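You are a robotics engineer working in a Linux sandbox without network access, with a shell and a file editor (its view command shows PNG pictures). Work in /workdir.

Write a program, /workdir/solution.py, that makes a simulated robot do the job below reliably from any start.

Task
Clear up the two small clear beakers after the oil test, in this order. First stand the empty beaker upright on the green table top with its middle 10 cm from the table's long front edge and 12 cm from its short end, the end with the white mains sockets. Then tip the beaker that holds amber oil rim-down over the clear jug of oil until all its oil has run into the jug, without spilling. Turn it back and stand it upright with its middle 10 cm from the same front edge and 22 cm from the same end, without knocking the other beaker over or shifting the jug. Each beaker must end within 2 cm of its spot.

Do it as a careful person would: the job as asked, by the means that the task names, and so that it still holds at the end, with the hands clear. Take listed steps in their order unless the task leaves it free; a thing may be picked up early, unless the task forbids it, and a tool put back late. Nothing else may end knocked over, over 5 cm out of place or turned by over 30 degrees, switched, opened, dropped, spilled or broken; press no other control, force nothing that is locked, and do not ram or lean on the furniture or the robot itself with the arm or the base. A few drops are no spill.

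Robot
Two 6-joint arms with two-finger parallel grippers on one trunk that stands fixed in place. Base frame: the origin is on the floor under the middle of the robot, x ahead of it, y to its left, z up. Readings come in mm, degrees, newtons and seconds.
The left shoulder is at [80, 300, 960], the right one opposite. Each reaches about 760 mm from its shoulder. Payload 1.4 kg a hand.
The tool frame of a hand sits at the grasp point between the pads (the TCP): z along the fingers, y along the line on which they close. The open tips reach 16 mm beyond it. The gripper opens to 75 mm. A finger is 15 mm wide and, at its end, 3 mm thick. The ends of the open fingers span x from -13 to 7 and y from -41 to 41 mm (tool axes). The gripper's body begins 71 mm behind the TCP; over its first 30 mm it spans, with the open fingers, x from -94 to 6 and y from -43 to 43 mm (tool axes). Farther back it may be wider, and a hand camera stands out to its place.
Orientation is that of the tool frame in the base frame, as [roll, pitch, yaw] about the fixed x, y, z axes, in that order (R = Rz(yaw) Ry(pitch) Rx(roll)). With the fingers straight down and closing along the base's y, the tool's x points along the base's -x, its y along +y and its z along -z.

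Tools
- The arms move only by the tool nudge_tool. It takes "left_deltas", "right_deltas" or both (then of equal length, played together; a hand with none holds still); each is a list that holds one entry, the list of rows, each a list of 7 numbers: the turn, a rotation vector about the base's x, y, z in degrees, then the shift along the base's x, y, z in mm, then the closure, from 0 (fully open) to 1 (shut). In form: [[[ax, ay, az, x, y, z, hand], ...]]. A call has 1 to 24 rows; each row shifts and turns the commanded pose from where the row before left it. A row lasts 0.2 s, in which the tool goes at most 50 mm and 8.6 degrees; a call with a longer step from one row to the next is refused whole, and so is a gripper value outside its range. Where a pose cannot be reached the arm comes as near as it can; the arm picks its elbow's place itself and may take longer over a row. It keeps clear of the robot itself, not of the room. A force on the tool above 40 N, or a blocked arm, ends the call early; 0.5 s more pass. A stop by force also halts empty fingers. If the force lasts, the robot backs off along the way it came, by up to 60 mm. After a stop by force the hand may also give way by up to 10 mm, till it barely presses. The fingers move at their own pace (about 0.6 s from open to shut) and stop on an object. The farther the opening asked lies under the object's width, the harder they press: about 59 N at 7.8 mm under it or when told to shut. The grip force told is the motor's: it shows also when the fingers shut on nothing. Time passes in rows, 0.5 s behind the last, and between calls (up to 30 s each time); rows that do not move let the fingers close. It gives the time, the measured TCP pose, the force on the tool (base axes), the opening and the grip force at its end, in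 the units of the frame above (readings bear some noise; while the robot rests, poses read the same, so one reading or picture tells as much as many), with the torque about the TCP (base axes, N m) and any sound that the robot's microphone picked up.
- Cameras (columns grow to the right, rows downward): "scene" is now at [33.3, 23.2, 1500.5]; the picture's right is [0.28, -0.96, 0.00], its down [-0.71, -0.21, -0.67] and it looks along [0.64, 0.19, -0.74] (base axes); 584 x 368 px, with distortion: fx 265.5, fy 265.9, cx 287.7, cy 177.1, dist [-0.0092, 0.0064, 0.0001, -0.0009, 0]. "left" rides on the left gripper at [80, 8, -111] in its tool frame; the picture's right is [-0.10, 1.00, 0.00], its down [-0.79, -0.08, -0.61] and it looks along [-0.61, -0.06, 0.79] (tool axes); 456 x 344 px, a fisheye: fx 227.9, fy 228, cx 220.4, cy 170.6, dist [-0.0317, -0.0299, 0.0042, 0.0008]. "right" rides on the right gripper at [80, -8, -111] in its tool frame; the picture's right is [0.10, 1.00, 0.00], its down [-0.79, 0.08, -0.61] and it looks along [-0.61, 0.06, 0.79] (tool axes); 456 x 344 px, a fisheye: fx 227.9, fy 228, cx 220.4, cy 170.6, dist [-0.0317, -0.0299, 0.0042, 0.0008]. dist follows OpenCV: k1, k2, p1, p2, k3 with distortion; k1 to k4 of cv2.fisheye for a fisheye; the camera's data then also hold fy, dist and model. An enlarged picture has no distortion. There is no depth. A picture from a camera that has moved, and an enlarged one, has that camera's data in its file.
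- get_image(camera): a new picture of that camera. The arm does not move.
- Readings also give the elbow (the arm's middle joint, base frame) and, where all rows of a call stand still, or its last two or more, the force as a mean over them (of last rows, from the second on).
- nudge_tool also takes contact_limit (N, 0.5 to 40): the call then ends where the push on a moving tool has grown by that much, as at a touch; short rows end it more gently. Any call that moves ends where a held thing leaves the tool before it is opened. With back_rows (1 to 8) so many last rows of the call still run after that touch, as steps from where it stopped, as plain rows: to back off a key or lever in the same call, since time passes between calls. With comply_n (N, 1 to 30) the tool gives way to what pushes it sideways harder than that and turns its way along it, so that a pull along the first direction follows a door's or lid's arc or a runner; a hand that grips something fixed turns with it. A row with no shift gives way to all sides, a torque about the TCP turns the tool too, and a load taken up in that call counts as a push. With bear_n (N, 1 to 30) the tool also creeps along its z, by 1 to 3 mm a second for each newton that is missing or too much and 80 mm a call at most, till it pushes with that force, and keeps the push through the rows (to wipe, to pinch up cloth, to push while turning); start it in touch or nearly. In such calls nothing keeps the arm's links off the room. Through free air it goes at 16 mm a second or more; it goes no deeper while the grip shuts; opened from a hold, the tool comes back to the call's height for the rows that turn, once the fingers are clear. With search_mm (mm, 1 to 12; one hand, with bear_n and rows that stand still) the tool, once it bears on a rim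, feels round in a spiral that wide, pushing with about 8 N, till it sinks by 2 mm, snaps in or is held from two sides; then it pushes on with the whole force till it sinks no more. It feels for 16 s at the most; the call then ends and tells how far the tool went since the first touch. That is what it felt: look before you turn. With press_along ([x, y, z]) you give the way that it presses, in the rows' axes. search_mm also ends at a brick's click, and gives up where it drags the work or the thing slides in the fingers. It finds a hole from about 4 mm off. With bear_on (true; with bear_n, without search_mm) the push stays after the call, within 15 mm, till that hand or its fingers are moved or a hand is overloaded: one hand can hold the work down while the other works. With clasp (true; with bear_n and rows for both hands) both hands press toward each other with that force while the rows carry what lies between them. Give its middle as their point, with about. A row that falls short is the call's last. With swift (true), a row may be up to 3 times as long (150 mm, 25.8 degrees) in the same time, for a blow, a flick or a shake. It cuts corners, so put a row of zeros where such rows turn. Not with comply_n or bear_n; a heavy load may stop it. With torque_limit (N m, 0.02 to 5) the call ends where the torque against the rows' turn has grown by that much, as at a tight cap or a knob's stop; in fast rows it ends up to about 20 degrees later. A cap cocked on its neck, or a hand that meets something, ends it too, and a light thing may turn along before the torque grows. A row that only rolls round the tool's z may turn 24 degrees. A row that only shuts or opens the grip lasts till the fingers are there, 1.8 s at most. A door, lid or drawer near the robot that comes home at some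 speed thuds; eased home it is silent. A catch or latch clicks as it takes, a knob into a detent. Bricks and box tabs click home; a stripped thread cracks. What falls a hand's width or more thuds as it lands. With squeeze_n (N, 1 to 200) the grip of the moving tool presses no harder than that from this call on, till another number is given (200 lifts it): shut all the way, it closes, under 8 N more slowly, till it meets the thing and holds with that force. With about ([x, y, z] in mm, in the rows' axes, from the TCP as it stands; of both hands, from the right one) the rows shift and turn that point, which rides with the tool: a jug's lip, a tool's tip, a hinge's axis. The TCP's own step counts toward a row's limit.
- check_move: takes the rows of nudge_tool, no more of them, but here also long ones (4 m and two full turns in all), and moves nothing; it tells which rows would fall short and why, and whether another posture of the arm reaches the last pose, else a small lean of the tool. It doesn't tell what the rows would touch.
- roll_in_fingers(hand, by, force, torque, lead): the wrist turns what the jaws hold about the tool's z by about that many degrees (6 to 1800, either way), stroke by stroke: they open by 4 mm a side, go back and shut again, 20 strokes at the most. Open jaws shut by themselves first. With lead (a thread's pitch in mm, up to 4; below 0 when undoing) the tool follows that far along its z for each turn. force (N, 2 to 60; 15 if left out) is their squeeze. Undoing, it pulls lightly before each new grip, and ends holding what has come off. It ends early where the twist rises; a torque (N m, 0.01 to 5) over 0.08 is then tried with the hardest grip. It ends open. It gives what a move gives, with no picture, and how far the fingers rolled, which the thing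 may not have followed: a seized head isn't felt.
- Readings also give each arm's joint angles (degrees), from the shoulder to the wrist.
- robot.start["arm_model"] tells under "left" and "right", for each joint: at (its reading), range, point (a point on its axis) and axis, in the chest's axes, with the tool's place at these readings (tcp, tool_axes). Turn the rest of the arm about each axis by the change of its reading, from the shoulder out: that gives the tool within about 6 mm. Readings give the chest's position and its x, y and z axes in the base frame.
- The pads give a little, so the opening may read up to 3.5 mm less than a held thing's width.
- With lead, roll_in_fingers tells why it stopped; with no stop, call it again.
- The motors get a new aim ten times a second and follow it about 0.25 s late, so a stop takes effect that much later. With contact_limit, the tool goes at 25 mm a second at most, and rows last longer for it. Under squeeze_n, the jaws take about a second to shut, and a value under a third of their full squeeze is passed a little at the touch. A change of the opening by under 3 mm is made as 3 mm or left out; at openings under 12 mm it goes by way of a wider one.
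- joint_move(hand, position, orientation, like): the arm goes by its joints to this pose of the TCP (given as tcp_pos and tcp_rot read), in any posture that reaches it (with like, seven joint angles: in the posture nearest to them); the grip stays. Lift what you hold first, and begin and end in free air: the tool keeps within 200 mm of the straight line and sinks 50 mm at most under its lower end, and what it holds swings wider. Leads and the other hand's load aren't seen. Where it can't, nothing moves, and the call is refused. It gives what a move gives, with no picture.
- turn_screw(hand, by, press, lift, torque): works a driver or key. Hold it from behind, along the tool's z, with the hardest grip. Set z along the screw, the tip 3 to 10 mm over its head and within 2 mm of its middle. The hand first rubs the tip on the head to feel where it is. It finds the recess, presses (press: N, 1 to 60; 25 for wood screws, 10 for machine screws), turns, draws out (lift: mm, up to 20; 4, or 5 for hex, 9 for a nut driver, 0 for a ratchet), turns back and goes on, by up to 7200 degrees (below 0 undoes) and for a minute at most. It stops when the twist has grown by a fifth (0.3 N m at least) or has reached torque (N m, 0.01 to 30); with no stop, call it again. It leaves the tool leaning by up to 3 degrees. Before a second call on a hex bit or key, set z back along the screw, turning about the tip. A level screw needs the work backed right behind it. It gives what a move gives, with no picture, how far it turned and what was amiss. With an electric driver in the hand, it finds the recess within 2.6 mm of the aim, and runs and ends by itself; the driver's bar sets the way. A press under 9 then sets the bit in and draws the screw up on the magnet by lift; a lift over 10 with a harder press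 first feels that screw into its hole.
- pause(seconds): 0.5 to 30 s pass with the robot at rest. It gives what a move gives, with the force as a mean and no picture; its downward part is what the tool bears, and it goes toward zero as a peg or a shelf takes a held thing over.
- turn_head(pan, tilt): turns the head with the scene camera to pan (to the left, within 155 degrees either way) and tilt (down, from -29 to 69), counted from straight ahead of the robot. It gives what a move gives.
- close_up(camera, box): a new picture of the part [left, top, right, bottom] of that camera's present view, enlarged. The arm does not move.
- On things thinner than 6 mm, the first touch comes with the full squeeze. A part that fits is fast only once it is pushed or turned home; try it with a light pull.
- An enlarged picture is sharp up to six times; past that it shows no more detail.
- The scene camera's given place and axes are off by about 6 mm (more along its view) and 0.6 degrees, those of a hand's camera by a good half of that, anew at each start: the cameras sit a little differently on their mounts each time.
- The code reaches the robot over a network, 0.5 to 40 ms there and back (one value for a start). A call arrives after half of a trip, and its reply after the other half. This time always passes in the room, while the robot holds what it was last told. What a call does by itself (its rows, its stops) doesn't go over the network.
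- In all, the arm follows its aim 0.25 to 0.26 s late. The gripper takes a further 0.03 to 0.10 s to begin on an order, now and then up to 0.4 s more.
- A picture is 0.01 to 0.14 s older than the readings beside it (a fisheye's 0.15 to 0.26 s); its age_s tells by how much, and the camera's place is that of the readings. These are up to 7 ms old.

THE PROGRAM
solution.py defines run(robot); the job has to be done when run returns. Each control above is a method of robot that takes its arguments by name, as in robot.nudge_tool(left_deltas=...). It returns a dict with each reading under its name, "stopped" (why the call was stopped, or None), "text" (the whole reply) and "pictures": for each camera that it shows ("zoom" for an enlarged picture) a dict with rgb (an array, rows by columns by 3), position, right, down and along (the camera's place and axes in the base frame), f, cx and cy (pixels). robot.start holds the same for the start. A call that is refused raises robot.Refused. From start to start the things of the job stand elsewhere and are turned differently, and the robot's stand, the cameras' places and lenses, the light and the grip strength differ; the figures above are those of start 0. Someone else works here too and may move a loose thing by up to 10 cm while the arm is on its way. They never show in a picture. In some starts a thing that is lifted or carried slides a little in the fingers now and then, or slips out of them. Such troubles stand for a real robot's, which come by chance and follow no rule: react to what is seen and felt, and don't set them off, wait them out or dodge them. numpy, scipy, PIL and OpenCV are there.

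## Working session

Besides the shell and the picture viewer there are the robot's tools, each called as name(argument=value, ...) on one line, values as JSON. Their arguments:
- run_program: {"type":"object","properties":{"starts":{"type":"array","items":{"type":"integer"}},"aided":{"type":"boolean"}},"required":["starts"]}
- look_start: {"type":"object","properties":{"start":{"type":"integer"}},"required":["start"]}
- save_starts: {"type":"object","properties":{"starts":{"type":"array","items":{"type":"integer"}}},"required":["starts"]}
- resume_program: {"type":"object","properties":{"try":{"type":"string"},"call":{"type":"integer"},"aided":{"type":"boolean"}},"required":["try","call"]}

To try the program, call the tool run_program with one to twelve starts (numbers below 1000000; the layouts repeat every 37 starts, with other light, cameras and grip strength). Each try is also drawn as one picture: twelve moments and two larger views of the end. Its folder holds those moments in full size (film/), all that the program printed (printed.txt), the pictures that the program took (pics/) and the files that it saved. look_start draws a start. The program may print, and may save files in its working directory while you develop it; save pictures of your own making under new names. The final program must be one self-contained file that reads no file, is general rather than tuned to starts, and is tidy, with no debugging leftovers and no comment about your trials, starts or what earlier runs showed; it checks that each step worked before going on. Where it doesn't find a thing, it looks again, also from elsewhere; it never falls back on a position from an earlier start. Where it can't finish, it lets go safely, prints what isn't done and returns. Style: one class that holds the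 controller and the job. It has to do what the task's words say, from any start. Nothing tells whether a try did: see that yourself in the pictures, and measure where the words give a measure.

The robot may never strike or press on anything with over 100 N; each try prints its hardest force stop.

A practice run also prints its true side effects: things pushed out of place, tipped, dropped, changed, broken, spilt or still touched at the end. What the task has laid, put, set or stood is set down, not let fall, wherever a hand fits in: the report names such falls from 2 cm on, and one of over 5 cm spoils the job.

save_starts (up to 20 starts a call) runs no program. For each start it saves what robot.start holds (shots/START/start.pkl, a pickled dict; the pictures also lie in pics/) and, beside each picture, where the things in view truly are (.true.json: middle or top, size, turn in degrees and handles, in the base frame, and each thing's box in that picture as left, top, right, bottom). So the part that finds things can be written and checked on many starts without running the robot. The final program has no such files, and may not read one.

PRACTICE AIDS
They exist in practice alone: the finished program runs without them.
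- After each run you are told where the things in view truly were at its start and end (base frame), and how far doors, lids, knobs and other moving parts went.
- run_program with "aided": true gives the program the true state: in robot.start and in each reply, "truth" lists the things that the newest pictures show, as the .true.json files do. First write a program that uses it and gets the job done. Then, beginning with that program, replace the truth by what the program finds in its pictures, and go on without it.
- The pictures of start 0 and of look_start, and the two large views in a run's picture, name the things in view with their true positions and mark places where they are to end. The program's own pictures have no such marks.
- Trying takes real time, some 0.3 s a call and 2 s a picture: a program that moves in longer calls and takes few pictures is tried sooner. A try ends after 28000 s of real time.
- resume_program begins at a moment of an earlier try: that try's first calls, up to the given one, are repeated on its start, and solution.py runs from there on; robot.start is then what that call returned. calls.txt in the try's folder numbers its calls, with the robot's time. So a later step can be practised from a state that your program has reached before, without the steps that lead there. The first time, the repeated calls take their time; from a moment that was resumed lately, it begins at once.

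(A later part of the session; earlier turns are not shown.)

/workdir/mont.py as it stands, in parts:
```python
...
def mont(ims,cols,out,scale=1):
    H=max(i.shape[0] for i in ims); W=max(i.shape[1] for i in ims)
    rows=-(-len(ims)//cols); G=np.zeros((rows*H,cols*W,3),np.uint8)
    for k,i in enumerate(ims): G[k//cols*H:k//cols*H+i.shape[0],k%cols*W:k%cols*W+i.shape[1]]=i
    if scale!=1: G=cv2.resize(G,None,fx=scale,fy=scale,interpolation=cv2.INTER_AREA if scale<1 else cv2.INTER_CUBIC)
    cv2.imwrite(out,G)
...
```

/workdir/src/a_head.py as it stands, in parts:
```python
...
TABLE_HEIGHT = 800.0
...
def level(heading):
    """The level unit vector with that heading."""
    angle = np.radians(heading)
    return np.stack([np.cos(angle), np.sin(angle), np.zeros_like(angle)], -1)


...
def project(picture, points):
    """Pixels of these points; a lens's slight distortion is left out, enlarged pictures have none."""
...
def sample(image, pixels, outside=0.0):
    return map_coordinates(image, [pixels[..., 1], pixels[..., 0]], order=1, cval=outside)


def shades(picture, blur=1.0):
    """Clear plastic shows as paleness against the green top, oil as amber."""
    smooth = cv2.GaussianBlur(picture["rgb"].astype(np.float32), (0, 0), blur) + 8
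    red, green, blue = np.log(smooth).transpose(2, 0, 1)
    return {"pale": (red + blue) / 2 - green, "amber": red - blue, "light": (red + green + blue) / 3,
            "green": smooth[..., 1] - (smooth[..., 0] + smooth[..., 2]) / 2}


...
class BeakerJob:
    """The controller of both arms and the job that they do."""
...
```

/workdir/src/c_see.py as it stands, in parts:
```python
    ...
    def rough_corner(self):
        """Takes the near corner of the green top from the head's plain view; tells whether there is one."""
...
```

```bash
cd /workdir && ls && ls src && cat src/a_head.py
```

```text
base.py
kin.py
lst.py
mont.py
pics
runs
shots
solution.py
src
start0
t1.py
v1.py
v2.py
v3.py
v4.py
v5.py
a_head.py
c_see.py
"""Stand the empty beaker on its spot, pour the other one into the jug and stand it beside the first.

Lengths are in mm, angles in degrees.  A thing's place is the middle of its foot.  A hand's stance is
(x, y, z, heading, slant): the fingers point along the heading and down by the slant, and close level.
"""
import itertools

import cv2
import numpy as np
from scipy.ndimage import map_coordinates
from scipy.optimize import least_squares
from scipy.spatial.transform import Rotation

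UP = np.array([0.0, 0.0, 1.0])
SIDE = {"left": 1, "right": -1}

TABLE_HEIGHT = 800.0
SPOTS = {"empty beaker": (120.0, 100.0), "oil beaker": (220.0, 100.0)}  # from the end, from the front
FREE_STRIP = (900.0, 285.0)  # along the front edge, and back to the instruments
INSTRUMENT_HEIGHT = 90.0

BEAKER = (33.5, 35.8, 78.0)  # foot radius, rim radius, height
JUG = (49.0, 60.0, 145.0)
JUG_OIL = (46.5, 47.5, 39.0)
HANDLE_REACH = 94.0

GRIP_HEIGHT = 45.0
GRIP_SLANT = 35.0
SQUEEZE = 30.0
CARRY_HEIGHT = 28.0
SPOT_TOLERANCE = 11.0

# Balls (x, y, z, radius) in the tool frame that cover the open hand, its wrist and its camera.
HAND = np.array([(x, side * y, z, 2) for side in (1, -1) for x, y, z in (
    (4, 39, 14), (4, 43, -10), (4, 50, -30), (4, 60, -52), (4, 60, -66), (4, 42, -85), (-8, 39, 14),
    (-28, 41, -10), (-48, 46, -30), (-25, 60, -58), (-55, 60, -58), (-92, 55, -52), (-92, 55, -66),
    (-92, 42, -100))] + [(4, 0, -72, 2), (-92, 0, -66, 2), (-44, 0, -110, 32), (-44, 0, -166, 52),
                         (15, 0, -120, 8), (40, 0, -120, 8), (63, 0, -120, 8), (88, 0, -120, 14)], float)


def unit(vector):
    return vector / np.linalg.norm(vector, axis=-1, keepdims=True)


def level(heading):
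    """The level unit vector with that heading."""
    angle = np.radians(heading)
    return np.stack([np.cos(angle), np.sin(angle), np.zeros_like(angle)], -1)


def turn(vector):
    """Rotation matrices of rotation vectors."""
    vector = np.asarray(vector, float)
    return Rotation.from_rotvec(vector.reshape(-1, 3), degrees=True).as_matrix().reshape(vector.shape + (3,))


def turn_between(old, new):
    return Rotation.from_matrix(new @ old.T).as_rotvec(degrees=True)


def stance_pose(stance):
    """The tool's places and axes (as columns) in these stances."""
    stance = np.asarray(stance, float)
    slant = np.radians(stance[..., 4:5])
    across = level(stance[..., 3] + 90)
    along = np.cos(slant) * level(stance[..., 3]) - np.sin(slant) * UP
    return stance[..., :3], np.stack([np.cross(across, along), across, along], -1)


def project(picture, points):
    """Pixels of these points; a lens's slight distortion is left out, enlarged pictures have none."""
    offset = points - picture["position"]
    flat = np.stack([offset @ picture["right"], offset @ picture["down"]], -1)
    depth = (offset @ picture["along"])[..., None]
    if picture.get("model") == "fisheye":
        radius = np.linalg.norm(flat, axis=-1, keepdims=True) + 1e-9
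        flat = flat / radius * np.arctan2(radius, depth)
    else:
        flat = flat / np.maximum(depth, 1.0)
    return picture["f"] * flat + (picture["cx"], picture["cy"])


def sample(image, pixels, outside=0.0):
    return map_coordinates(image, [pixels[..., 1], pixels[..., 0]], order=1, cval=outside)


def shades(picture, blur=1.0):
    """Clear plastic shows as paleness against the green top, oil as amber."""
    smooth = cv2.GaussianBlur(picture["rgb"].astype(np.float32), (0, 0), blur) + 8
    red, green, blue = np.log(smooth).transpose(2, 0, 1)
    return {"pale": (red + blue) / 2 - green, "amber": red - blue, "light": (red + green + blue) / 3,
            "green": smooth[..., 1] - (smooth[..., 0] + smooth[..., 2]) / 2}


def outline(eye, foot, shape, axis=UP, count=16):
    """Points round a vessel's outline as seen from the eye (foot, side, rim, side), and their tangents."""
    low, high, height = shape
    sight = eye - foot
    rise = (sight @ axis)[..., None]
    toward = sight - rise * axis
    span = np.linalg.norm(toward, axis=-1, keepdims=True)
    toward = toward / span
    across = np.cross(axis, toward)
    half = np.arccos(np.clip((low + (high - low) / height * rise) / span, -1, 1))
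    part = (np.arange(count) + 0.5) / count
    near, far, edge = half * (2 * part - 1), half + 2 * (np.pi - half) * part, half + 0 * part
    angle = np.concatenate([np.where(rise > 0, near, far[..., ::-1]), edge,
                            np.where(rise > height, far, near[..., ::-1]), -edge], -1)[..., None]
    up = np.concatenate([0 * part, part, 0 * part + 1, part[::-1]])[:, None]
    spoke = np.cos(angle) * toward[..., None, :] + np.sin(angle) * across[..., None, :]
    points = foot[..., None, :] + (low + (high - low) * up) * spoke + height * up * axis
    tangents = np.where((up == 0) | (up == 1), np.cross(axis, spoke), axis + (high - low) / height * spoke)
    return points, tangents


def outward(picture, points, tangents, inside):
    """Pixels of these edge points, and the edge's normals in the picture that lead away from inside."""
    pixels = project(picture, points)
    normals = unit(project(picture, points + tangents) - pixels)[..., ::-1] * (1, -1)
    away = ((pixels - project(picture, inside)) * normals).sum(-1, keepdims=True)
    return pixels, np.where(away < 0, -normals, normals)


def edge_match(image, pixels, normals, faint):
    """From -1 to 1 for each edge point: how surely the image falls off along its normal."""
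    slope = np.stack(np.gradient(image)[::-1])
    slope /= np.sqrt((slope ** 2).sum(0) + faint ** 2)
    return sample(slope[0], pixels) * normals[..., 0] + sample(slope[1], pixels) * normals[..., 1]


def fit_edges(picture, image, model, guess, doubt, step, reaches):
    """Adjusts a model (values -> points, tangents, inside) to where the image falls off by about step.

    Returns the values and, for each point, whether it lies on such an edge.
    """
    values = guess = np.asarray(guess, float)
    for reach in reaches:
        pixels, normals = outward(picture, *model(values))
        offsets = np.arange(-reach, reach + 0.1, 0.25)
        lines = pixels[:, None] + offsets[:, None] * normals[:, None]
        gap = 1.2 * normals[:, None]
        fall = np.nan_to_num(sample(image, lines - gap, np.nan) - sample(image, lines + gap, np.nan))
        best = (fall * (1 - 0.4 * (offsets / reach) ** 2)).argmax(1)
        weight = np.clip(fall[np.arange(len(best)), best] / step, 0, 1)

        def misses(trial):
            return ((project(picture, model(trial)[0]) - pixels) * normals).sum(1) - offsets[best]

        values = least_squares(lambda trial: np.r_[weight * misses(trial), (trial - guess) / doubt], values,
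                               loss="cauchy", f_scale=0.6, diff_step=None, max_nfev=25).x
    return values, (weight > 0.5) & (np.abs(misses(values)) < 1.3)


class BeakerJob:
    """The controller of both arms and the job that they do."""

    class Setback(Exception):
        """A step did not work; the hands are cleared, the table is looked over and it is tried anew."""
```

```bash
cd /workdir && cat src/c_see.py && cat t1.py
```

```text
    # ---------------------------------------------------------------- the head's camera

    def on_table(self, along, back):
        """The place that far from the table's end and from its front edge."""
        return self.corner + np.multiply.outer(along, self.edges[0]) + np.multiply.outer(back, self.edges[1])

    def from_edges(self, places):
        return (places - self.corner) @ np.linalg.pinv(self.edges)

    def enlarge(self, camera, view, points, margin):
        """An enlarged picture of the part of that camera's view which holds these points."""
        pixels = project(view, np.reshape(points, (-1, 3)))
        size = np.array(view["rgb"].shape[1::-1])
        low = np.clip(pixels.min(0) - margin, 0, size - 40)
        high = np.clip(pixels.max(0) + margin, low + 40, size)
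        return self.robot.close_up(camera=camera, box=[int(value) for value in (*low, *high)])["pictures"]["zoom"]

    def aim_head(self, pan, tilt):
        self.state = self.robot.turn_head(pan=float(pan), tilt=float(tilt))
        self.view = self.robot.get_image(camera="scene")["pictures"]["scene"]

    def overview(self):
        """A picture of the strip along the table's front edge."""
        strip = self.on_table(*np.meshgrid((-50, FREE_STRIP[0]), (-50, FREE_STRIP[1])))
        return self.enlarge("scene", self.view, [strip, strip + BEAKER[2] * UP], 4)

    def rough_corner(self):
        """Takes the near corner of the green top from the head's plain view; tells whether there is one."""
        pale = shades(self.view)["pale"]
        grey, green = np.percentile(pale, (65, 4))
        cell, origin = 5.0, np.array([0.0, -1200.0])
        ground = np.stack(np.meshgrid(np.arange(0, 1700, cell), np.arange(-1200, 1200, cell), TABLE_HEIGHT), -1)
        mask = sample(pale, project(self.view, ground[:, :, 0])) < (grey + green) / 2
        mask = cv2.morphologyEx(mask.astype(np.uint8), cv2.MORPH_OPEN, np.ones((9, 9), np.uint8))
        shapes = cv2.findContours(mask, cv2.RETR_EXTERNAL, cv2.CHAIN_APPROX_NONE)[0]
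        shapes = [shape for shape in shapes if cv2.contourArea(shape) * cell ** 2 > 1e5]
        if not shapes:
            return False
        border = origin + cell * max(shapes, key=cv2.contourArea)[:, 0]
        choices = []
        for heading in np.arange(0.0, 360.0):
            edges = level(np.array([heading, heading - 90]))
            spread = border @ edges[:, :2].T
            least = np.percentile(spread, 2, axis=0)
            close = (spread - least).max(1) < 600
            support = (np.abs(spread[close] - least) < 9).sum(0).min()
            corner = least @ edges + TABLE_HEIGHT * UP
            if least[1] > 0 and support > 25:
                choices.append((support - np.linalg.norm(least) / 5, corner, edges))
        if choices:
            _, self.corner, self.edges = max(choices, key=lambda choice: choice[0])
        return bool(choices)

    def exact_corner(self, picture):
        """Fits the top's front edge and end in an enlarged picture; tells whether both are there."""
        green = shades(picture, 0.8)["green"]
        stations, depths = np.arange(40.0, 440.0, 4.0), np.arange(55.0, -45.0, -0.5)
        lines = []
        for edge, inward in (self.edges, self.edges[::-1]):
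            ground = self.corner + stations[:, None, None] * edge + depths[:, None] * inward
            profiles = sample(green, project(picture, ground), np.nan).reshape(-1, 5, len(depths)).mean(1)
            falls = np.nan_to_num((profiles[:, :-10] - profiles[:, 10:]) / np.nanpercentile(profiles, 80))
            found = []
            for station, fall in zip(stations.reshape(-1, 5).mean(1), falls):
                first = np.argmax(fall > max(0.2, 0.45 * fall.max()))
                if fall[first] > 0.2:
                    found.append((station, depths[first + 5 + fall[first:first + 10].argmax()]))
            if len(found) < 8:
                return False
            along, depth = np.transpose(found)
            tries = [np.polyfit(along[[a, b]], depth[[a, b]], 1) for a, b in itertools.combinations(range(len(along)), 2)]
            agree = max((np.abs(np.polyval(line, along) - depth) < 1.5 for line in tries), key=np.sum)
            if agree.sum() < 8:
                return False
            slope, shift = np.polyfit(along[agree], depth[agree], 1)
            lines.append((self.corner + shift * inward, unit(edge + slope * inward)))
        edges = np.array([direction for _, direction in lines])
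        if abs(edges[0] @ edges[1]) > 0.06:
            return False
        self.corner = lines[0][0] + edges[0] * ((lines[1][0] - lines[0][0]) @ np.linalg.pinv(edges))[0]
        self.edges = edges
        return True

    def find_table(self):
        for pan, tilt in ((0, 50), (-20, 55), (20, 45), (-45, 55), (45, 50)):
            self.aim_head(pan, tilt)
            if self.rough_corner() and self.exact_corner(self.overview()):
                return
        raise self.Setback("the table's corner was not found")

    def vessels(self, picture, image, shape, faint, step):
        """Places on the free strip where the image shows such a vessel, with the share of its outline seen."""
        places = self.on_table(*np.meshgrid(np.arange(20, FREE_STRIP[0], 3.0), np.arange(20, FREE_STRIP[1], 3.0)))
        eye, middle = picture["position"], shape[2] / 2 * UP
        edges = outward(picture, *outline(eye, places, shape, count=8), places[..., None, :] + middle)
        match = edge_match(cv2.GaussianBlur(image, (0, 0), 1.0), *edges, faint).mean(-1)

        def model(spot):
            foot = np.r_[spot, TABLE_HEIGHT]
            return *outline(eye, foot, shape), foot + middle

        found = []
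        while len(found) < 5 and match.max() > 0.4:
            place = places[np.unravel_index(match.argmax(), match.shape)]
            spot, seen = fit_edges(picture, image, model, place[:2], 10.0, step, (2.5, 1.5))
            found.append((np.r_[spot, TABLE_HEIGHT], seen.mean(), match.max()))
            match[np.linalg.norm(places - place, axis=-1) < 1.6 * shape[0]] = 0
        return found

    @staticmethod
    def disc(picture, image, middle, radius):
        """The image's values over a level disc."""
        rings = np.multiply.outer(radius * np.sqrt(np.linspace(0.05, 1, 6)), level(np.arange(0.0, 360.0, 15.0)))
        return sample(image, project(picture, middle + rings.reshape(-1, 3)))

import pickle,time,sys
exec(open('src/a_head.py').read()+open('src/c_see.py').read())
from kin import layout
np.set_printoptions(precision=2,suppress=True,linewidth=220)
for s in (0,1,3,5,6,7,8,12,13,15,18,32):
    L=pickle.load(open(f'runs/008_start{s}/log.pkl','rb')); T=layout(s)
    j=BeakerJob(); j.view=p=L[0]['pic']; t=time.time()
    ok=j.rough_corner(); c0=j.corner-T['corner']; ok2=j.exact_corner(p)
    print(s,ok,ok2,c0,j.corner-T['corner'],np.degrees(np.cross(j.edges,[T['u'],T['v']])[:,2]),np.percentile(shades(p)['pale'],(65,4)))
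    sh=shades(p,.7); tt=(np.array([T['u'],T['v']]))
    for im,shape,f,st in((sh['pale'],BEAKER,.006,.03),(np.minimum(sh['amber'],.7),JUG_OIL,.03,.15)):
        for P,seen,m in j.vessels(p,im,shape,f,st):
            n=min('GSJ',key=lambda k:np.linalg.norm(T[k]-P))
            print('    ',n,j.from_edges(P)-tt@(T[n]-T['corner']),round(seen,2),round(m,2),end='')
        print()
    print(time.time()-t)
```

```bash
cd /workdir && cat base.py && cat kin.py && cat mont.py
```

```text
import numpy as np, pickle, cv2
from scipy.spatial.transform import Rotation as Rot
np.set_printoptions(precision=1,suppress=True,linewidth=200)
def rpy(a): return Rot.from_euler('xyz',a,degrees=True).as_matrix()
def rv(v): return Rot.from_rotvec(v,degrees=True).as_matrix()
def lg(R): return Rot.from_matrix(R).as_rotvec(degrees=True)
def toolR(yaw,pitch,roll=0):
    # z along azimuth yaw, pitch below level; camera (x) underneath
    R0=np.array([[0,0,1.],[0,1,0],[-1,0,0]])
    return rv([0,0,yaw])@rv([0,pitch,0])@R0@rv([0,0,roll])
def proj(p,X):
    d=np.asarray(X,float)-p['position']
    x,y,z=d@p['right'],d@p['down'],d@p['along']
    if p.get('model')=='fisheye':
        r=np.hypot(x,y)+1e-9; t=np.arctan2(r,z); k=p['dist']
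        s=t*(1+k[0]*t**2+k[1]*t**4+k[2]*t**6+k[3]*t**8)/r
        return np.stack([p['cx']+p['f']*x*s,p['cy']+p['fy']*y*s],-1)
    x,y=x/z,y/z
    if 'dist' in p:
        k=p['dist']; r2=x*x+y*y; g=1+k[0]*r2+k[1]*r2*r2
        x,y=x*g+2*k[2]*x*y+k[3]*(r2+2*x*x),y*g+k[2]*(r2+2*y*y)+2*k[3]*x*y
    return np.stack([p['cx']+p['f']*x,p['cy']+p.get('fy',p['f'])*y],-1)
class B:
    def __init__(s,robot):
        s.robot=robot; s.r=robot.start; s.log=[]
        s.cmd={h:s.pose(h) for h in('left','right')}; s.grip={'left':0,'right':0}
    def pose(s,h): return np.array(s.r[h+'_tcp_pos'],float),rpy(s.r[h+'_tcp_rot'])
    def go(s,h,p=None,R=None,mm=30,deg=6,grip=None,**kw):
        p0,R0=s.cmd[h]
        p=p0 if p is None else np.array(p,float); R=R0 if R is None else R
        if grip is not None: s.grip[h]=grip
        w=lg(R@R0.T); d=p-p0
        n=int(max(1,np.ceil(np.linalg.norm(d)/mm),np.ceil(np.linalg.norm(w)/deg)))
        rows=[[*map(float,w/n),*map(float,d/n),s.grip[h]]]*n
        for i in range(0,n,24):
            s.r=s.robot.nudge_tool(**{h+'_deltas':[rows[i:i+24]]},**kw)
            if s.r['stopped']: print('STOP',s.r['stopped']); break
        s.cmd[h]=(p,R)
        q,Q=s.pose(h)
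        print(h,'cmd',p,'err',q-p,lg(Q@R.T),'q',np.array(s.r[h+'_joint angles']),'F',s.r[h+'_wrist_force'],'op',s.r[h+'_opening'],s.r[h+'_grip_force'],'t',s.r['clock'])
    def rec(s,tag,r,cam):
        s.log.append(dict(tag=tag,pic=r['pictures'][cam],read={k:v for k,v in s.r.items() if k not in('pictures','truth')},truth=r.get('truth')))
        return r['pictures'][cam]
    def pic(s,cam,tag=''):
        r=s.robot.get_image(camera=cam); return s.rec(tag+cam,r,cam)
    def zoom(s,full,X,w,tag=''):
        u,v=proj(full,X)
        r=s.robot.close_up(camera='scene',box=[int(u-w),int(v-w*.63),int(u+w),int(v+w*.63)])
        return s.rec(tag+'zoom',r,'zoom')
    def save(s): pickle.dump(s.log,open('log.pkl','wb'))
    def fine(s,h,p,R,n=2,**kw):
        p=np.array(p,float)
        s.go(h,p,R,**kw)
        for i in range(n):
            q,Q=s.pose(h)
            if np.linalg.norm(q-p)<1.5: break
            s.go(h,s.cmd[h][0]+(p-q),R@Q.T@s.cmd[h][1])
    def true(s,name):
        return [t for t in s.robot.get_image(camera='scene')['truth'] if t['name']==name][0]
    def path(s,h,poses,**kw):
        p0,R0=s.cmd[h]; rows=[]
        for p,R in poses:
            w=lg(R@R0.T); d=p-p0
            n=int(max(1,np.ceil(np.linalg.norm(d)/40),np.ceil(np.linalg.norm(w)/8)))
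            rows+=[[*map(float,w/n),*map(float,d/n),s.grip[h]]]*n; p0,R0=p,R
        for i in range(0,len(rows),24):
            s.r=s.robot.nudge_tool(**{h+'_deltas':[rows[i:i+24]]},**kw)
            if s.r['stopped']: print('STOP',s.r['stopped']); break
        s.cmd[h]=(p0,R0); q,Q=s.pose(h)
        print(h,'cmd',p0,'err',q-p0,lg(Q@R0.T),'q',np.array(s.r[h+'_joint angles']),'op',s.r[h+'_opening'],'t',s.r['clock'],[k for k in s.r if 'sound' in k])
import numpy as np, json, pickle
from base import *
def ik(side,P,R):
    """P (...,3), R (...,3,3) -> joints (...,6), stretch"""
    x,y,z=R[...,0],R[...,1],R[...,2]
    W=P-44.2*x-166.3*z-np.array([60,300*side,960])
    q1=np.arctan2(W[...,1],W[...,0]); e=np.stack([np.cos(q1),np.sin(q1),0*q1],-1); n=np.stack([-np.sin(q1),np.cos(q1),0*q1],-1)
    zn=(z*n).sum(-1); b=np.arcsin(np.clip(zn,-1,1))
    l=(z-zn[...,None]*n); l/=np.linalg.norm(l,axis=-1,keepdims=True)
    A=np.arctan2((l*e).sum(-1),l[...,2])%(2*np.pi)
    m=np.cross(l,n)
    q6=np.arctan2((m*y).sum(-1),-(m*x).sum(-1))
    r=np.hypot(W[...,0],W[...,1])-20-74*np.sin(A); h=W[...,2]-74*np.cos(A)
    d=np.hypot(r,h)
    g=np.arccos(np.clip((d*d-264**2-252.2**2)/(2*264*252.2),-1,1))
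    q2=np.arctan2(r,h)-np.arctan2(252.2*np.sin(g),264+252.2*np.cos(g))
    q3=g+np.radians(13.76); q4=A-q2-q3
    return np.degrees(np.stack([q1,q2,q3,q4,b,q6],-1)),d
def margin(q,d):
    return np.minimum.reduce([q[...,1]+88,118-q[...,1],175-q[...,2],88-abs(q[...,3]),88-abs(q[...,4]),118-abs(q[...,5]),(516-d)/2])
def layout(i):
    T={}
    for c in ('left','right','scene'):
        for t in json.load(open(f'/workdir/shots/{i%37}/pics/000_{c}.true.json'))['things']: T[t['name']]=t
    t=T['green table top']; a=np.radians(t['yaw']); u=-np.array([np.cos(a),np.sin(a),0]); v=np.array([u[1],-u[0],0])
    c=np.array(t['top'])-370*u-120*v
    j=T['oil jug']; a=np.radians(j['yaw'])
    f=lambda p:np.array([p[0],p[1],800.])
    return dict(G=f(T['graduated beaker']['centre']),S=f(T['spray beaker']['centre']),J=f(j['centre'])-20*np.array([np.cos(a),np.sin(a),0]),jyaw=j['yaw'],corner=c,u=u,v=v,gG=c+120*u+100*v,gS=c+220*u+100*v)
if __name__=='__main__':
    for P,R in [([480,-100,1080],toolR(20,30)),([480,-100,1080],toolR(20,0,90)),([450,0,1100],toolR(80,0,45))]:
        print(ik(-1,np.array(P,float),R))
    th=35
    def up(side,P,psi): return margin(*ik(side,P+[0,0,45],np.array([toolR(a,th) for a in psi])))
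    psi=np.arange(-120,121,5)
    RS=np.array([toolR(a,th) for a in psi]); 
    for i in range(37):
        L=layout(i); out=f'{i:2d} '
        for side in(1,-1):
            out+='  L ' if side>0 else '  R '
            for k in('G','gG','S','gS'):
                m=margin(*ik(side,L[k]+[0,0,55],RS)); ok=psi[m>6]
                out+=f'{k}[{ok.min():4d},{ok.max():4d}] ' if len(ok) else f'{k}[   -,   -] '
            for lams in((50,-50),(70,-70)):
                best=0
                for lam in lams:
                    d=np.array([np.cos(np.radians(lam)),np.sin(np.radians(lam)),0]); ax=np.cross([0,0,1],d)
                    lip=35*d+[0,0,35]; Z=Rot.from_euler('z',np.arange(-180,180,5),degrees=True).as_matrix()
                    reach=np.ones(len(Z),bool)
                    for phi in range(30,181,5):
                        B=Z@rv(ax*phi); R=B@toolR(0,th)
                        P=L['J']+[0,0,145+max(80*np.cos(np.radians(phi))+20,45,45+(phi-90)*1.2)]-B@lip-15*Z@d
                        ok=margin(*ik(side,P,R))>6
                        reach=(reach|np.roll(reach,1)|np.roll(reach,-1))&ok
                        if not reach.any(): break
                        if phi>abs(best): best=phi*np.sign(lam)
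                out+=f'{best:5d}'
        print(out)
import cv2,numpy as np,sys,glob
def mont(ims,cols,out,scale=1):
    H=max(i.shape[0] for i in ims); W=max(i.shape[1] for i in ims)
    rows=-(-len(ims)//cols); G=np.zeros((rows*H,cols*W,3),np.uint8)
    for k,i in enumerate(ims): G[k//cols*H:k//cols*H+i.shape[0],k%cols*W:k%cols*W+i.shape[1]]=i
    if scale!=1: G=cv2.resize(G,None,fx=scale,fy=scale,interpolation=cv2.INTER_AREA if scale<1 else cv2.INTER_CUBIC)
    cv2.imwrite(out,G)
if __name__=='__main__':
    cols=int(sys.argv[1]); sc=float(sys.argv[2]); fs=sys.argv[3:]
    ims=[]
    for f in fs:
        i=cv2.imread(f); cv2.putText(i,f.split('/')[-1][:-4],(4,14),0,.45,(0,255,255),1); ims.append(i)
    mont(ims,cols,'pics/m.png',sc)
```

```bash
cd /workdir && cat v5.py; cat solution.py; ls runs; cat > t0.py <<'E'
import pickle,time,sys
exec(open('src/a_head.py').read()+open('src/c_see.py').read())
from kin import layout
np.set_printoptions(precision=3,suppress=True,linewidth=220)
L=pickle.load(open(f'runs/008_start0/log.pkl','rb')); p=L[0]['pic']
print({k:v for k,v in p.items() if k!='rgb'})
pale=shades(p)['pale']; print(np.percentile(pale,(1,4,10,20,40,65,90)))
grey, green = np.percentile(pale, (65, 4))
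ground = np.stack(np.meshgrid(np.arange(0, 1700, 5.), np.arange(-1200, 1200, 5.), TABLE_HEIGHT), -1)
print(ground.shape)
mask = sample(pale, project(p, ground[:, :, 0])) < (grey + green) / 2
from mont import mont
mont([p['rgb'][...,::-1],cv2.cvtColor(np.clip(pale*400+200,0,255).astype('u1'),8),cv2.cvtColor(mask.astype('u1')*255,8)],3,'pics/m.png')
E
python3 t0.py
```

```text
from v2 import *
def fingers(c):
    z=np.linspace(8,-40,13); P=[];N=[]
    for sy in(-1,1):
        P.append(np.stack([c[0]+c[1]*z+c[2]*z*z/100,sy*37.5+0*z,z],-1))
        P.append(np.stack([6+0*z,sy*(c[3]+c[4]*z+c[5]*z*z/100),z],-1))
    return np.array(P)
def meas(p,P,R,c,t,rng):
    A=cv2.GaussianBlur(p['rgb'].astype(np.float32).mean(2),(0,0),.7)
    U=proj(p,P+(fingers(c)+t)@R.T); T=np.gradient(U,axis=1); N=np.stack([T[...,1],-T[...,0]],-1); N/=np.linalg.norm(N,axis=-1,keepdims=True)
    N*=np.sign(((U-U[[1,0,3,2]])*N).sum((1,2)))[:,None,None]
    U=U.reshape(-1,2);N=N.reshape(-1,2)
    o=np.arange(-rng,rng+.1,.2); Q=U[:,None]+o[:,None]*N[:,None]
    g=lambda k:map_coordinates(A,(Q+k*N[:,None])[...,::-1].transpose(2,0,1),order=1,mode='nearest')
    E=g(.8)-g(-.8)
    return U+o[E.argmax(1)][:,None]*N,N
c=np.array([-18,.9,0,42.5,-.25,.2]); D=[]
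for h in('left','right'):
    for s in range(37):
        S=pickle.load(open(f'shots/{s}/start.pkl','rb')); D.append([S['pictures'][h],np.array(S[h+'_tcp_pos']),rpy(S[h+'_tcp_rot']),np.zeros(3),h])
for it,rng in enumerate((8,6,4,3,2,2)):
    M=[]
    for d in D:
        p,P,R,t,h=d; U,N=meas(p,P,R,c,t,rng); M.append((U,N))
        d[3]=least_squares(lambda t:((proj(p,P+(fingers(c)+t)@R.T).reshape(-1,2)-U)*N).sum(1),t,loss='cauchy',f_scale=.5).x
    m=np.median([d[3] for d in D],0)
    for d in D: d[3]=d[3]-m*[1,0,1]
    r=least_squares(lambda c:np.concatenate([((proj(d[0],d[1]+(fingers(c)+d[3])@d[2].T).reshape(-1,2)-U)*N).sum(1) for d,(U,N) in zip(D,M)]),c,loss='cauchy',f_scale=.5); c=r.x
    print(c,m,np.median(abs(r.fun)))
for h in('left','right'):
    G=np.array([(d[0]['position']-d[1])@d[2] for d in D if d[4]==h]); T=np.array([d[3] for d in D if d[4]==h])
    print(h,'given',G.mean(0),G.std(0),'shift',T.mean(0),T.std(0),'true',(G-T).mean(0),(G-T).std(0),'mad',1.48*np.median(abs(G-T-np.median(G-T,0)),0))
import numpy as np, pickle, cv2
from scipy.spatial.transform import Rotation as Rot
np.set_printoptions(precision=1,suppress=True,linewidth=200)
def rpy(a): return Rot.from_euler('xyz',a,degrees=True).as_matrix()
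def rv(v): return Rot.from_rotvec(v,degrees=True).as_matrix()
def lg(R): return Rot.from_matrix(R).as_rotvec(degrees=True)
def toolR(yaw,pitch,roll=0):
    # z along azimuth yaw, pitch below level; camera (x) underneath
    R0=np.array([[0,0,1.],[0,1,0],[-1,0,0]])
    return rv([0,0,yaw])@rv([0,pitch,0])@R0@rv([0,0,roll])
def proj(p,X):
    d=np.asarray(X,float)-p['position']
    x,y,z=d@p['right'],d@p['down'],d@p['along']
    if p.get('model')=='fisheye':
        r=np.hypot(x,y)+1e-9; t=np.arctan2(r,z); k=p['dist']
        s=t*(1+k[0]*t**2+k[1]*t**4+k[2]*t**6+k[3]*t**8)/r
        return np.stack([p['cx']+p['f']*x*s,p['cy']+p['fy']*y*s],-1)
    x,y=x/z,y/z
    if 'dist' in p:
        k=p['dist']; r2=x*x+y*y; g=1+k[0]*r2+k[1]*r2*r2
        x,y=x*g+2*k[2]*x*y+k[3]*(r2+2*x*x),y*g+k[2]*(r2+2*y*y)+2*k[3]*x*y
    return np.stack([p['cx']+p['f']*x,p['cy']+p.get('fy',p['f'])*y],-1)
class B:
    def __init__(s,robot):
        s.robot=robot; s.r=robot.start; s.log=[]
        s.cmd={h:s.pose(h) for h in('left','right')}; s.grip={'left':0,'right':0}
    def pose(s,h): return np.array(s.r[h+'_tcp_pos'],float),rpy(s.r[h+'_tcp_rot'])
    def go(s,h,p=None,R=None,mm=30,deg=6,grip=None,**kw):
        p0,R0=s.cmd[h]
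        p=p0 if p is None else np.array(p,float); R=R0 if R is None else R
        if grip is not None: s.grip[h]=grip
        w=lg(R@R0.T); d=p-p0
        n=int(max(1,np.ceil(np.linalg.norm(d)/mm),np.ceil(np.linalg.norm(w)/deg)))
        rows=[[*map(float,w/n),*map(float,d/n),s.grip[h]]]*n
        for i in range(0,n,24):
            s.r=s.robot.nudge_tool(**{h+'_deltas':[rows[i:i+24]]},**kw)
            if s.r['stopped']: print('STOP',s.r['stopped']); break
        s.cmd[h]=(p,R)
        q,Q=s.pose(h)
        print(h,'cmd',p,'err',q-p,lg(Q@R.T),'q',np.array(s.r[h+'_joint angles']),'F',s.r[h+'_wrist_force'],'op',s.r[h+'_opening'],s.r[h+'_grip_force'],'t',s.r['clock'])
    def rec(s,tag,r,cam):
        s.log.append(dict(tag=tag,pic=r['pictures'][cam],read={k:v for k,v in s.r.items() if k not in('pictures','truth')},truth=r.get('truth')))
        return r['pictures'][cam]
    def pic(s,cam,tag=''):
        r=s.robot.get_image(camera=cam); return s.rec(tag+cam,r,cam)
    def zoom(s,full,X,w,tag=''):
        u,v=proj(full,X)
        r=s.robot.close_up(camera='scene',box=[int(u-w),int(v-w*.63),int(u+w),int(v+w*.63)])
        return s.rec(tag+'zoom',r,'zoom')
    def save(s): pickle.dump(s.log,open('log.pkl','wb'))
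    def fine(s,h,p,R,n=2,**kw):
        p=np.array(p,float)
        s.go(h,p,R,**kw)
        for i in range(n):
            q,Q=s.pose(h)
            if np.linalg.norm(q-p)<1.5: break
            s.go(h,s.cmd[h][0]+(p-q),R@Q.T@s.cmd[h][1])
    def true(s,name):
        return [t for t in s.robot.get_image(camera='scene')['truth'] if t['name']==name][0]
    def path(s,h,poses,**kw):
        p0,R0=s.cmd[h]; rows=[]
        for p,R in poses:
            w=lg(R@R0.T); d=p-p0
            n=int(max(1,np.ceil(np.linalg.norm(d)/40),np.ceil(np.linalg.norm(w)/8)))
            rows+=[[*map(float,w/n),*map(float,d/n),s.grip[h]]]*n; p0,R0=p,R
        for i in range(0,len(rows),24):
            s.r=s.robot.nudge_tool(**{h+'_deltas':[rows[i:i+24]]},**kw)
            if s.r['stopped']: print('STOP',s.r['stopped']); break
        s.cmd[h]=(p0,R0); q,Q=s.pose(h)
        print(h,'cmd',p0,'err',q-p0,lg(Q@R0.T),'q',np.array(s.r[h+'_joint angles']),'op',s.r[h+'_opening'],'t',s.r['clock'],[k for k in s.r if 'sound' in k])
def run(robot):
    b=B(robot)
    for h,sd in(('left',1),('right',-1)):
        p,R=b.cmd[h]
        b.go(h,[p[0],p[1],985],mm=40)
        b.go(h,[200,sd*560,1040],toolR(sd*60,50),mm=45,deg=8)
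    b.r=robot.turn_head(pan=0,tilt=52)
    full=b.pic('scene','full')
    T={t['name']:t for t in b.log[-1]['truth']}
    t=T['green table top']; a=np.radians(t['yaw']); u=-np.array([np.cos(a),np.sin(a),0]); v=np.array([u[1],-u[0],0])
    c=np.array(t['top'])-370*u-120*v
    for k,du in enumerate((170,430,690)):
        b.zoom(full,c+du*u+115*v+[0,0,40],73,f'tile{k}')
    for n,w in(('graduated beaker',46),('spray beaker',46),('oil jug',62)):
        b.zoom(full,T[n]['centre'],w,n)
    b.save()
002_start1
004_start2
005_start2
006_start2
007_start2
008_start0
008_start1
008_start12
008_start13
008_start15
008_start18
008_start3
008_start32
008_start5
008_start6
008_start7
008_start8
{'position': array([  32.8,    0. , 1495. ]), 'right': array([ 0.001, -1.   ,  0.   ]), 'down': array([-0.787, -0.001, -0.617]), 'along': array([ 0.617,  0.   , -0.787]), 'f': 265.5, 'cx': 287.7, 'cy': 177.1, 'fy': 265.9, 'dist': array([-0.009,  0.006,  0.   , -0.001,  0.   ]), 'model': 'radial', 'age_s': 0.039}
[-0.319 -0.295 -0.251 -0.1   -0.062 -0.019  0.001]
(480, 340, 1, 3)
```

View /workdir/pics/m.png

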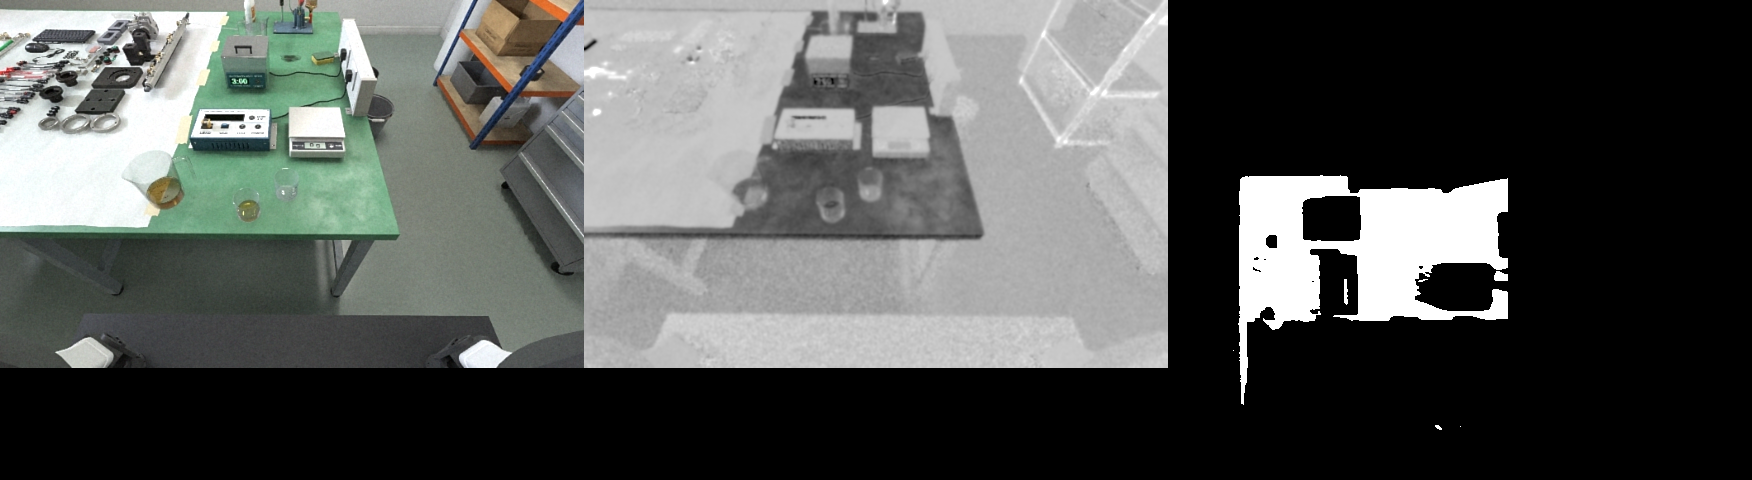

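```bash
cd /workdir && cat >> t0.py <<'E'
mask = cv2.morphologyEx(mask.astype(np.uint8), cv2.MORPH_OPEN, np.ones((9, 9), np.uint8))
shapes = cv2.findContours(mask, cv2.RETR_EXTERNAL, cv2.CHAIN_APPROX_NONE)[0]
print([cv2.contourArea(s)*25 for s in shapes])
border=np.array([0,-1200.])+5*max(shapes,key=cv2.contourArea)[:,0]
for heading in (88,89,90,91,92.):
    edges = level(np.array([heading, heading - 90]))
    spread = border @ edges[:, :2].T
    least = np.percentile(spread, 2, axis=0)
    close = (spread - least).max(1) < 600
    print(heading,least,(np.abs(spread[close] - least) < 9).sum(0))
j=BeakerJob(); j.view=p; print(j.rough_corner())
E
python3 t0.py; python3 t1.py 2>&1 | tail -5
```

```text
{'position': array([  32.8,    0. , 1495. ]), 'right': array([ 0.001, -1.   ,  0.   ]), 'down': array([-0.787, -0.001, -0.617]), 'along': array([ 0.617,  0.   , -0.787]), 'f': 265.5, 'cx': 287.7, 'cy': 177.1, 'fy': 265.9, 'dist': array([-0.009,  0.006,  0.   , -0.001,  0.   ]), 'model': 'radial', 'age_s': 0.039}
[-0.319 -0.295 -0.251 -0.1   -0.062 -0.019  0.001]
(480, 340, 1, 3)
[12237.5, 368512.5, 269725.0]
88 [-239.549  861.043] [0 9]
89 [-268.315  862.153] [0 9]
90 [-297.  863.] [0 9]
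91 [-326.118  863.34 ] [0 9]
92.0 [-355.136  863.417] [0 9]
False
Traceback (most recent call last):
  File "/workdir/t1.py", line 8, in <module>
    ok=j.rough_corner(); c0=j.corner-T['corner']; ok2=j.exact_corner(p)
                            ^^^^^^^^
AttributeError: 'BeakerJob' object has no attribute 'corner'
```

```bash
cd /workdir && sed -i 's|border = origin + cell \* max(shapes, key=cv2.contourArea)\[:, 0\]|border = origin + cell * np.concatenate(shapes)[:, 0]|' src/c_see.py && python3 t1.py 2>&1 | tail -60
```

```text
0 True False [-25.   0.   0.] [-25.   0.   0.] [0. 0.] [-0.02 -0.29]
     G [-60.15  18.91] 0.27 0.5     G [-275.58 -108.16] 0.09 0.46     S [ 53.96 -21.21] 0.38 0.45     G [-269.66  -43.7 ] 0.0 0.44     J [61.74 64.54] 0.02 0.43

0.6106653213500977
1 True False [-22.64 -12.85   0.  ] [-22.64 -12.85   0.  ] [-1. -1.] [-0.03 -0.3 ]
     S [-43.94  71.17] 0.23 0.61     J [19.84 13.24] 0.36 0.52     G [-46.16 -76.06] 0.14 0.48     S [-16.37 169.95] 0.0 0.45     S [-52.02  22.31] 0.25 0.45

0.47991323471069336
3 True True [ 5.46 15.83  0.  ] [17.47  4.37  0.  ] [-0.27  0.08] [-0.04 -0.31]
     G [-62.08   9.38] 0.11 0.66     G [-75.32 -80.47] 0.11 0.6     J [15.53 -1.65] 0.5 0.54     G [ -67.97 -170.01] 0.16 0.53     G [-75.58  84.82] 0.05 0.5
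     S [ 39.87 -67.9 ] 0.0 0.44
0.49124670028686523
5 True True [-15.  10.   0.] [5.58 9.19 0.  ] [-0.18  0.1 ] [-0.01 -0.3 ]
     G [-69.82 -15.25] 0.02 0.54     G [-300.85  -45.59] 0.0 0.49     G [-324.05   12.73] 0.0 0.43     S [ 58.74 -45.53] 0.16 0.43     G [-202.31  109.49] 0.08 0.43

0.4817972183227539
6 True True [-25.  -5.   0.] [-7.54 -2.62  0.  ] [-0.01  0.41] [-0.02 -0.3 ]
     S [-46.14  47.43] 0.33 0.57     S [ -2.1  125.77] 0.08 0.5     J [-18.75 -24.72] 0.25 0.48     S [ 52.48 -70.78] 0.16 0.48     G [135.97 105.34] 0.19 0.46

0.48131394386291504
7 True True [-10.  10.   0.] [4.98 8.12 0.  ] [0.16 0.06] [-0.02 -0.3 ]
     G [-11.47  54.75] 0.19 0.49     J [-53.81 132.24] 0.19 0.49     G [70.98 -0.39] 0.02 0.47     J [-88.69  25.72] 0.12 0.47     S [61.65  9.49] 0.16 0.45

0.5299696922302246
8 True True [-12.02   8.28   0.  ] [-5.5  -0.45  0.  ] [-0.67 -0.31] [-0.03 -0.29]
     G [-57.37  21.21] 0.11 0.65     S [ 27.98 -55.87] 0.2 0.58     J [215.86 166.15] 0.03 0.5     G [-50.79 -76.45] 0.03 0.47     G [-19.72  95.38] 0.03 0.46
     S [ 53.09 -49.11] 0.0 0.47     J [ 21.95 -74.83] 0.0 0.42
0.5095314979553223
12 True True [-25.  15.   0.] [-3.45 14.53  0.  ] [-0.07 -0.4 ] [-0.02 -0.3 ]
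     G [-59.36  57.43] 0.19 0.57     J [-8.73 19.19] 0.36 0.55     J [-42.41 144.75] 0.11 0.54     J [44.19 99.9 ] 0.17 0.53     G [-79.59 -13.79] 0.05 0.51

0.4726099967956543
13 True False [-10.  -5.   0.] [-10.  -5.   0.] [0. 0.] [-0.01 -0.29]
     S [-53.38  11.33] 0.17 0.56     G [-54.45 -16.92] 0.0 0.55     G [-21.   -65.16] 0.02 0.52     J [116.9 103.8] 0.09 0.48     G [100.41  69.73] 0.12 0.48

0.46736621856689453
15 True False [-23.07   2.87   0.  ] [-23.07   2.87   0.  ] [-1. -1.] [-0.05 -0.32]
     J [ 37.98 121.8 ] 0.47 0.6     J [129.53 127.95] 0.14 0.48     J [-106.53  166.76] 0.27 0.46     G [62.62 48.  ] 0.19 0.46     J [104.78  51.56] 0.22 0.44

0.49541807174682617
18 True True [-25.  20.   0.] [-11.1   17.32   0.  ] [ 0.17 -0.08] [-0.01 -0.28]
     G [-65.12  29.97] 0.08 0.56     J [-10.93  -6.84] 0.08 0.55     G [-316.09  -99.41] 0.2 0.51     S [ 54.45 154.46] 0.19 0.51     G [60.24  6.93] 0.14 0.5

0.4739243984222412
32 True True [-19.85  21.35   0.  ] [-9.96  7.28  0.  ] [0.53 0.53] [-0.04 -0.31]
     G [-47.19  72.91] 0.12 0.52     G [-345.64 -106.5 ] 0.11 0.52     J [ 34.32 -15.1 ] 0.17 0.5     J [-94.91 159.43] 0.16 0.49     G [-137.93   75.03] 0.06 0.48
     S [ 39.39 -61.55] 0.0 0.51     J [ 40.2  -75.63] 0.0 0.47
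0.49631834030151367
```

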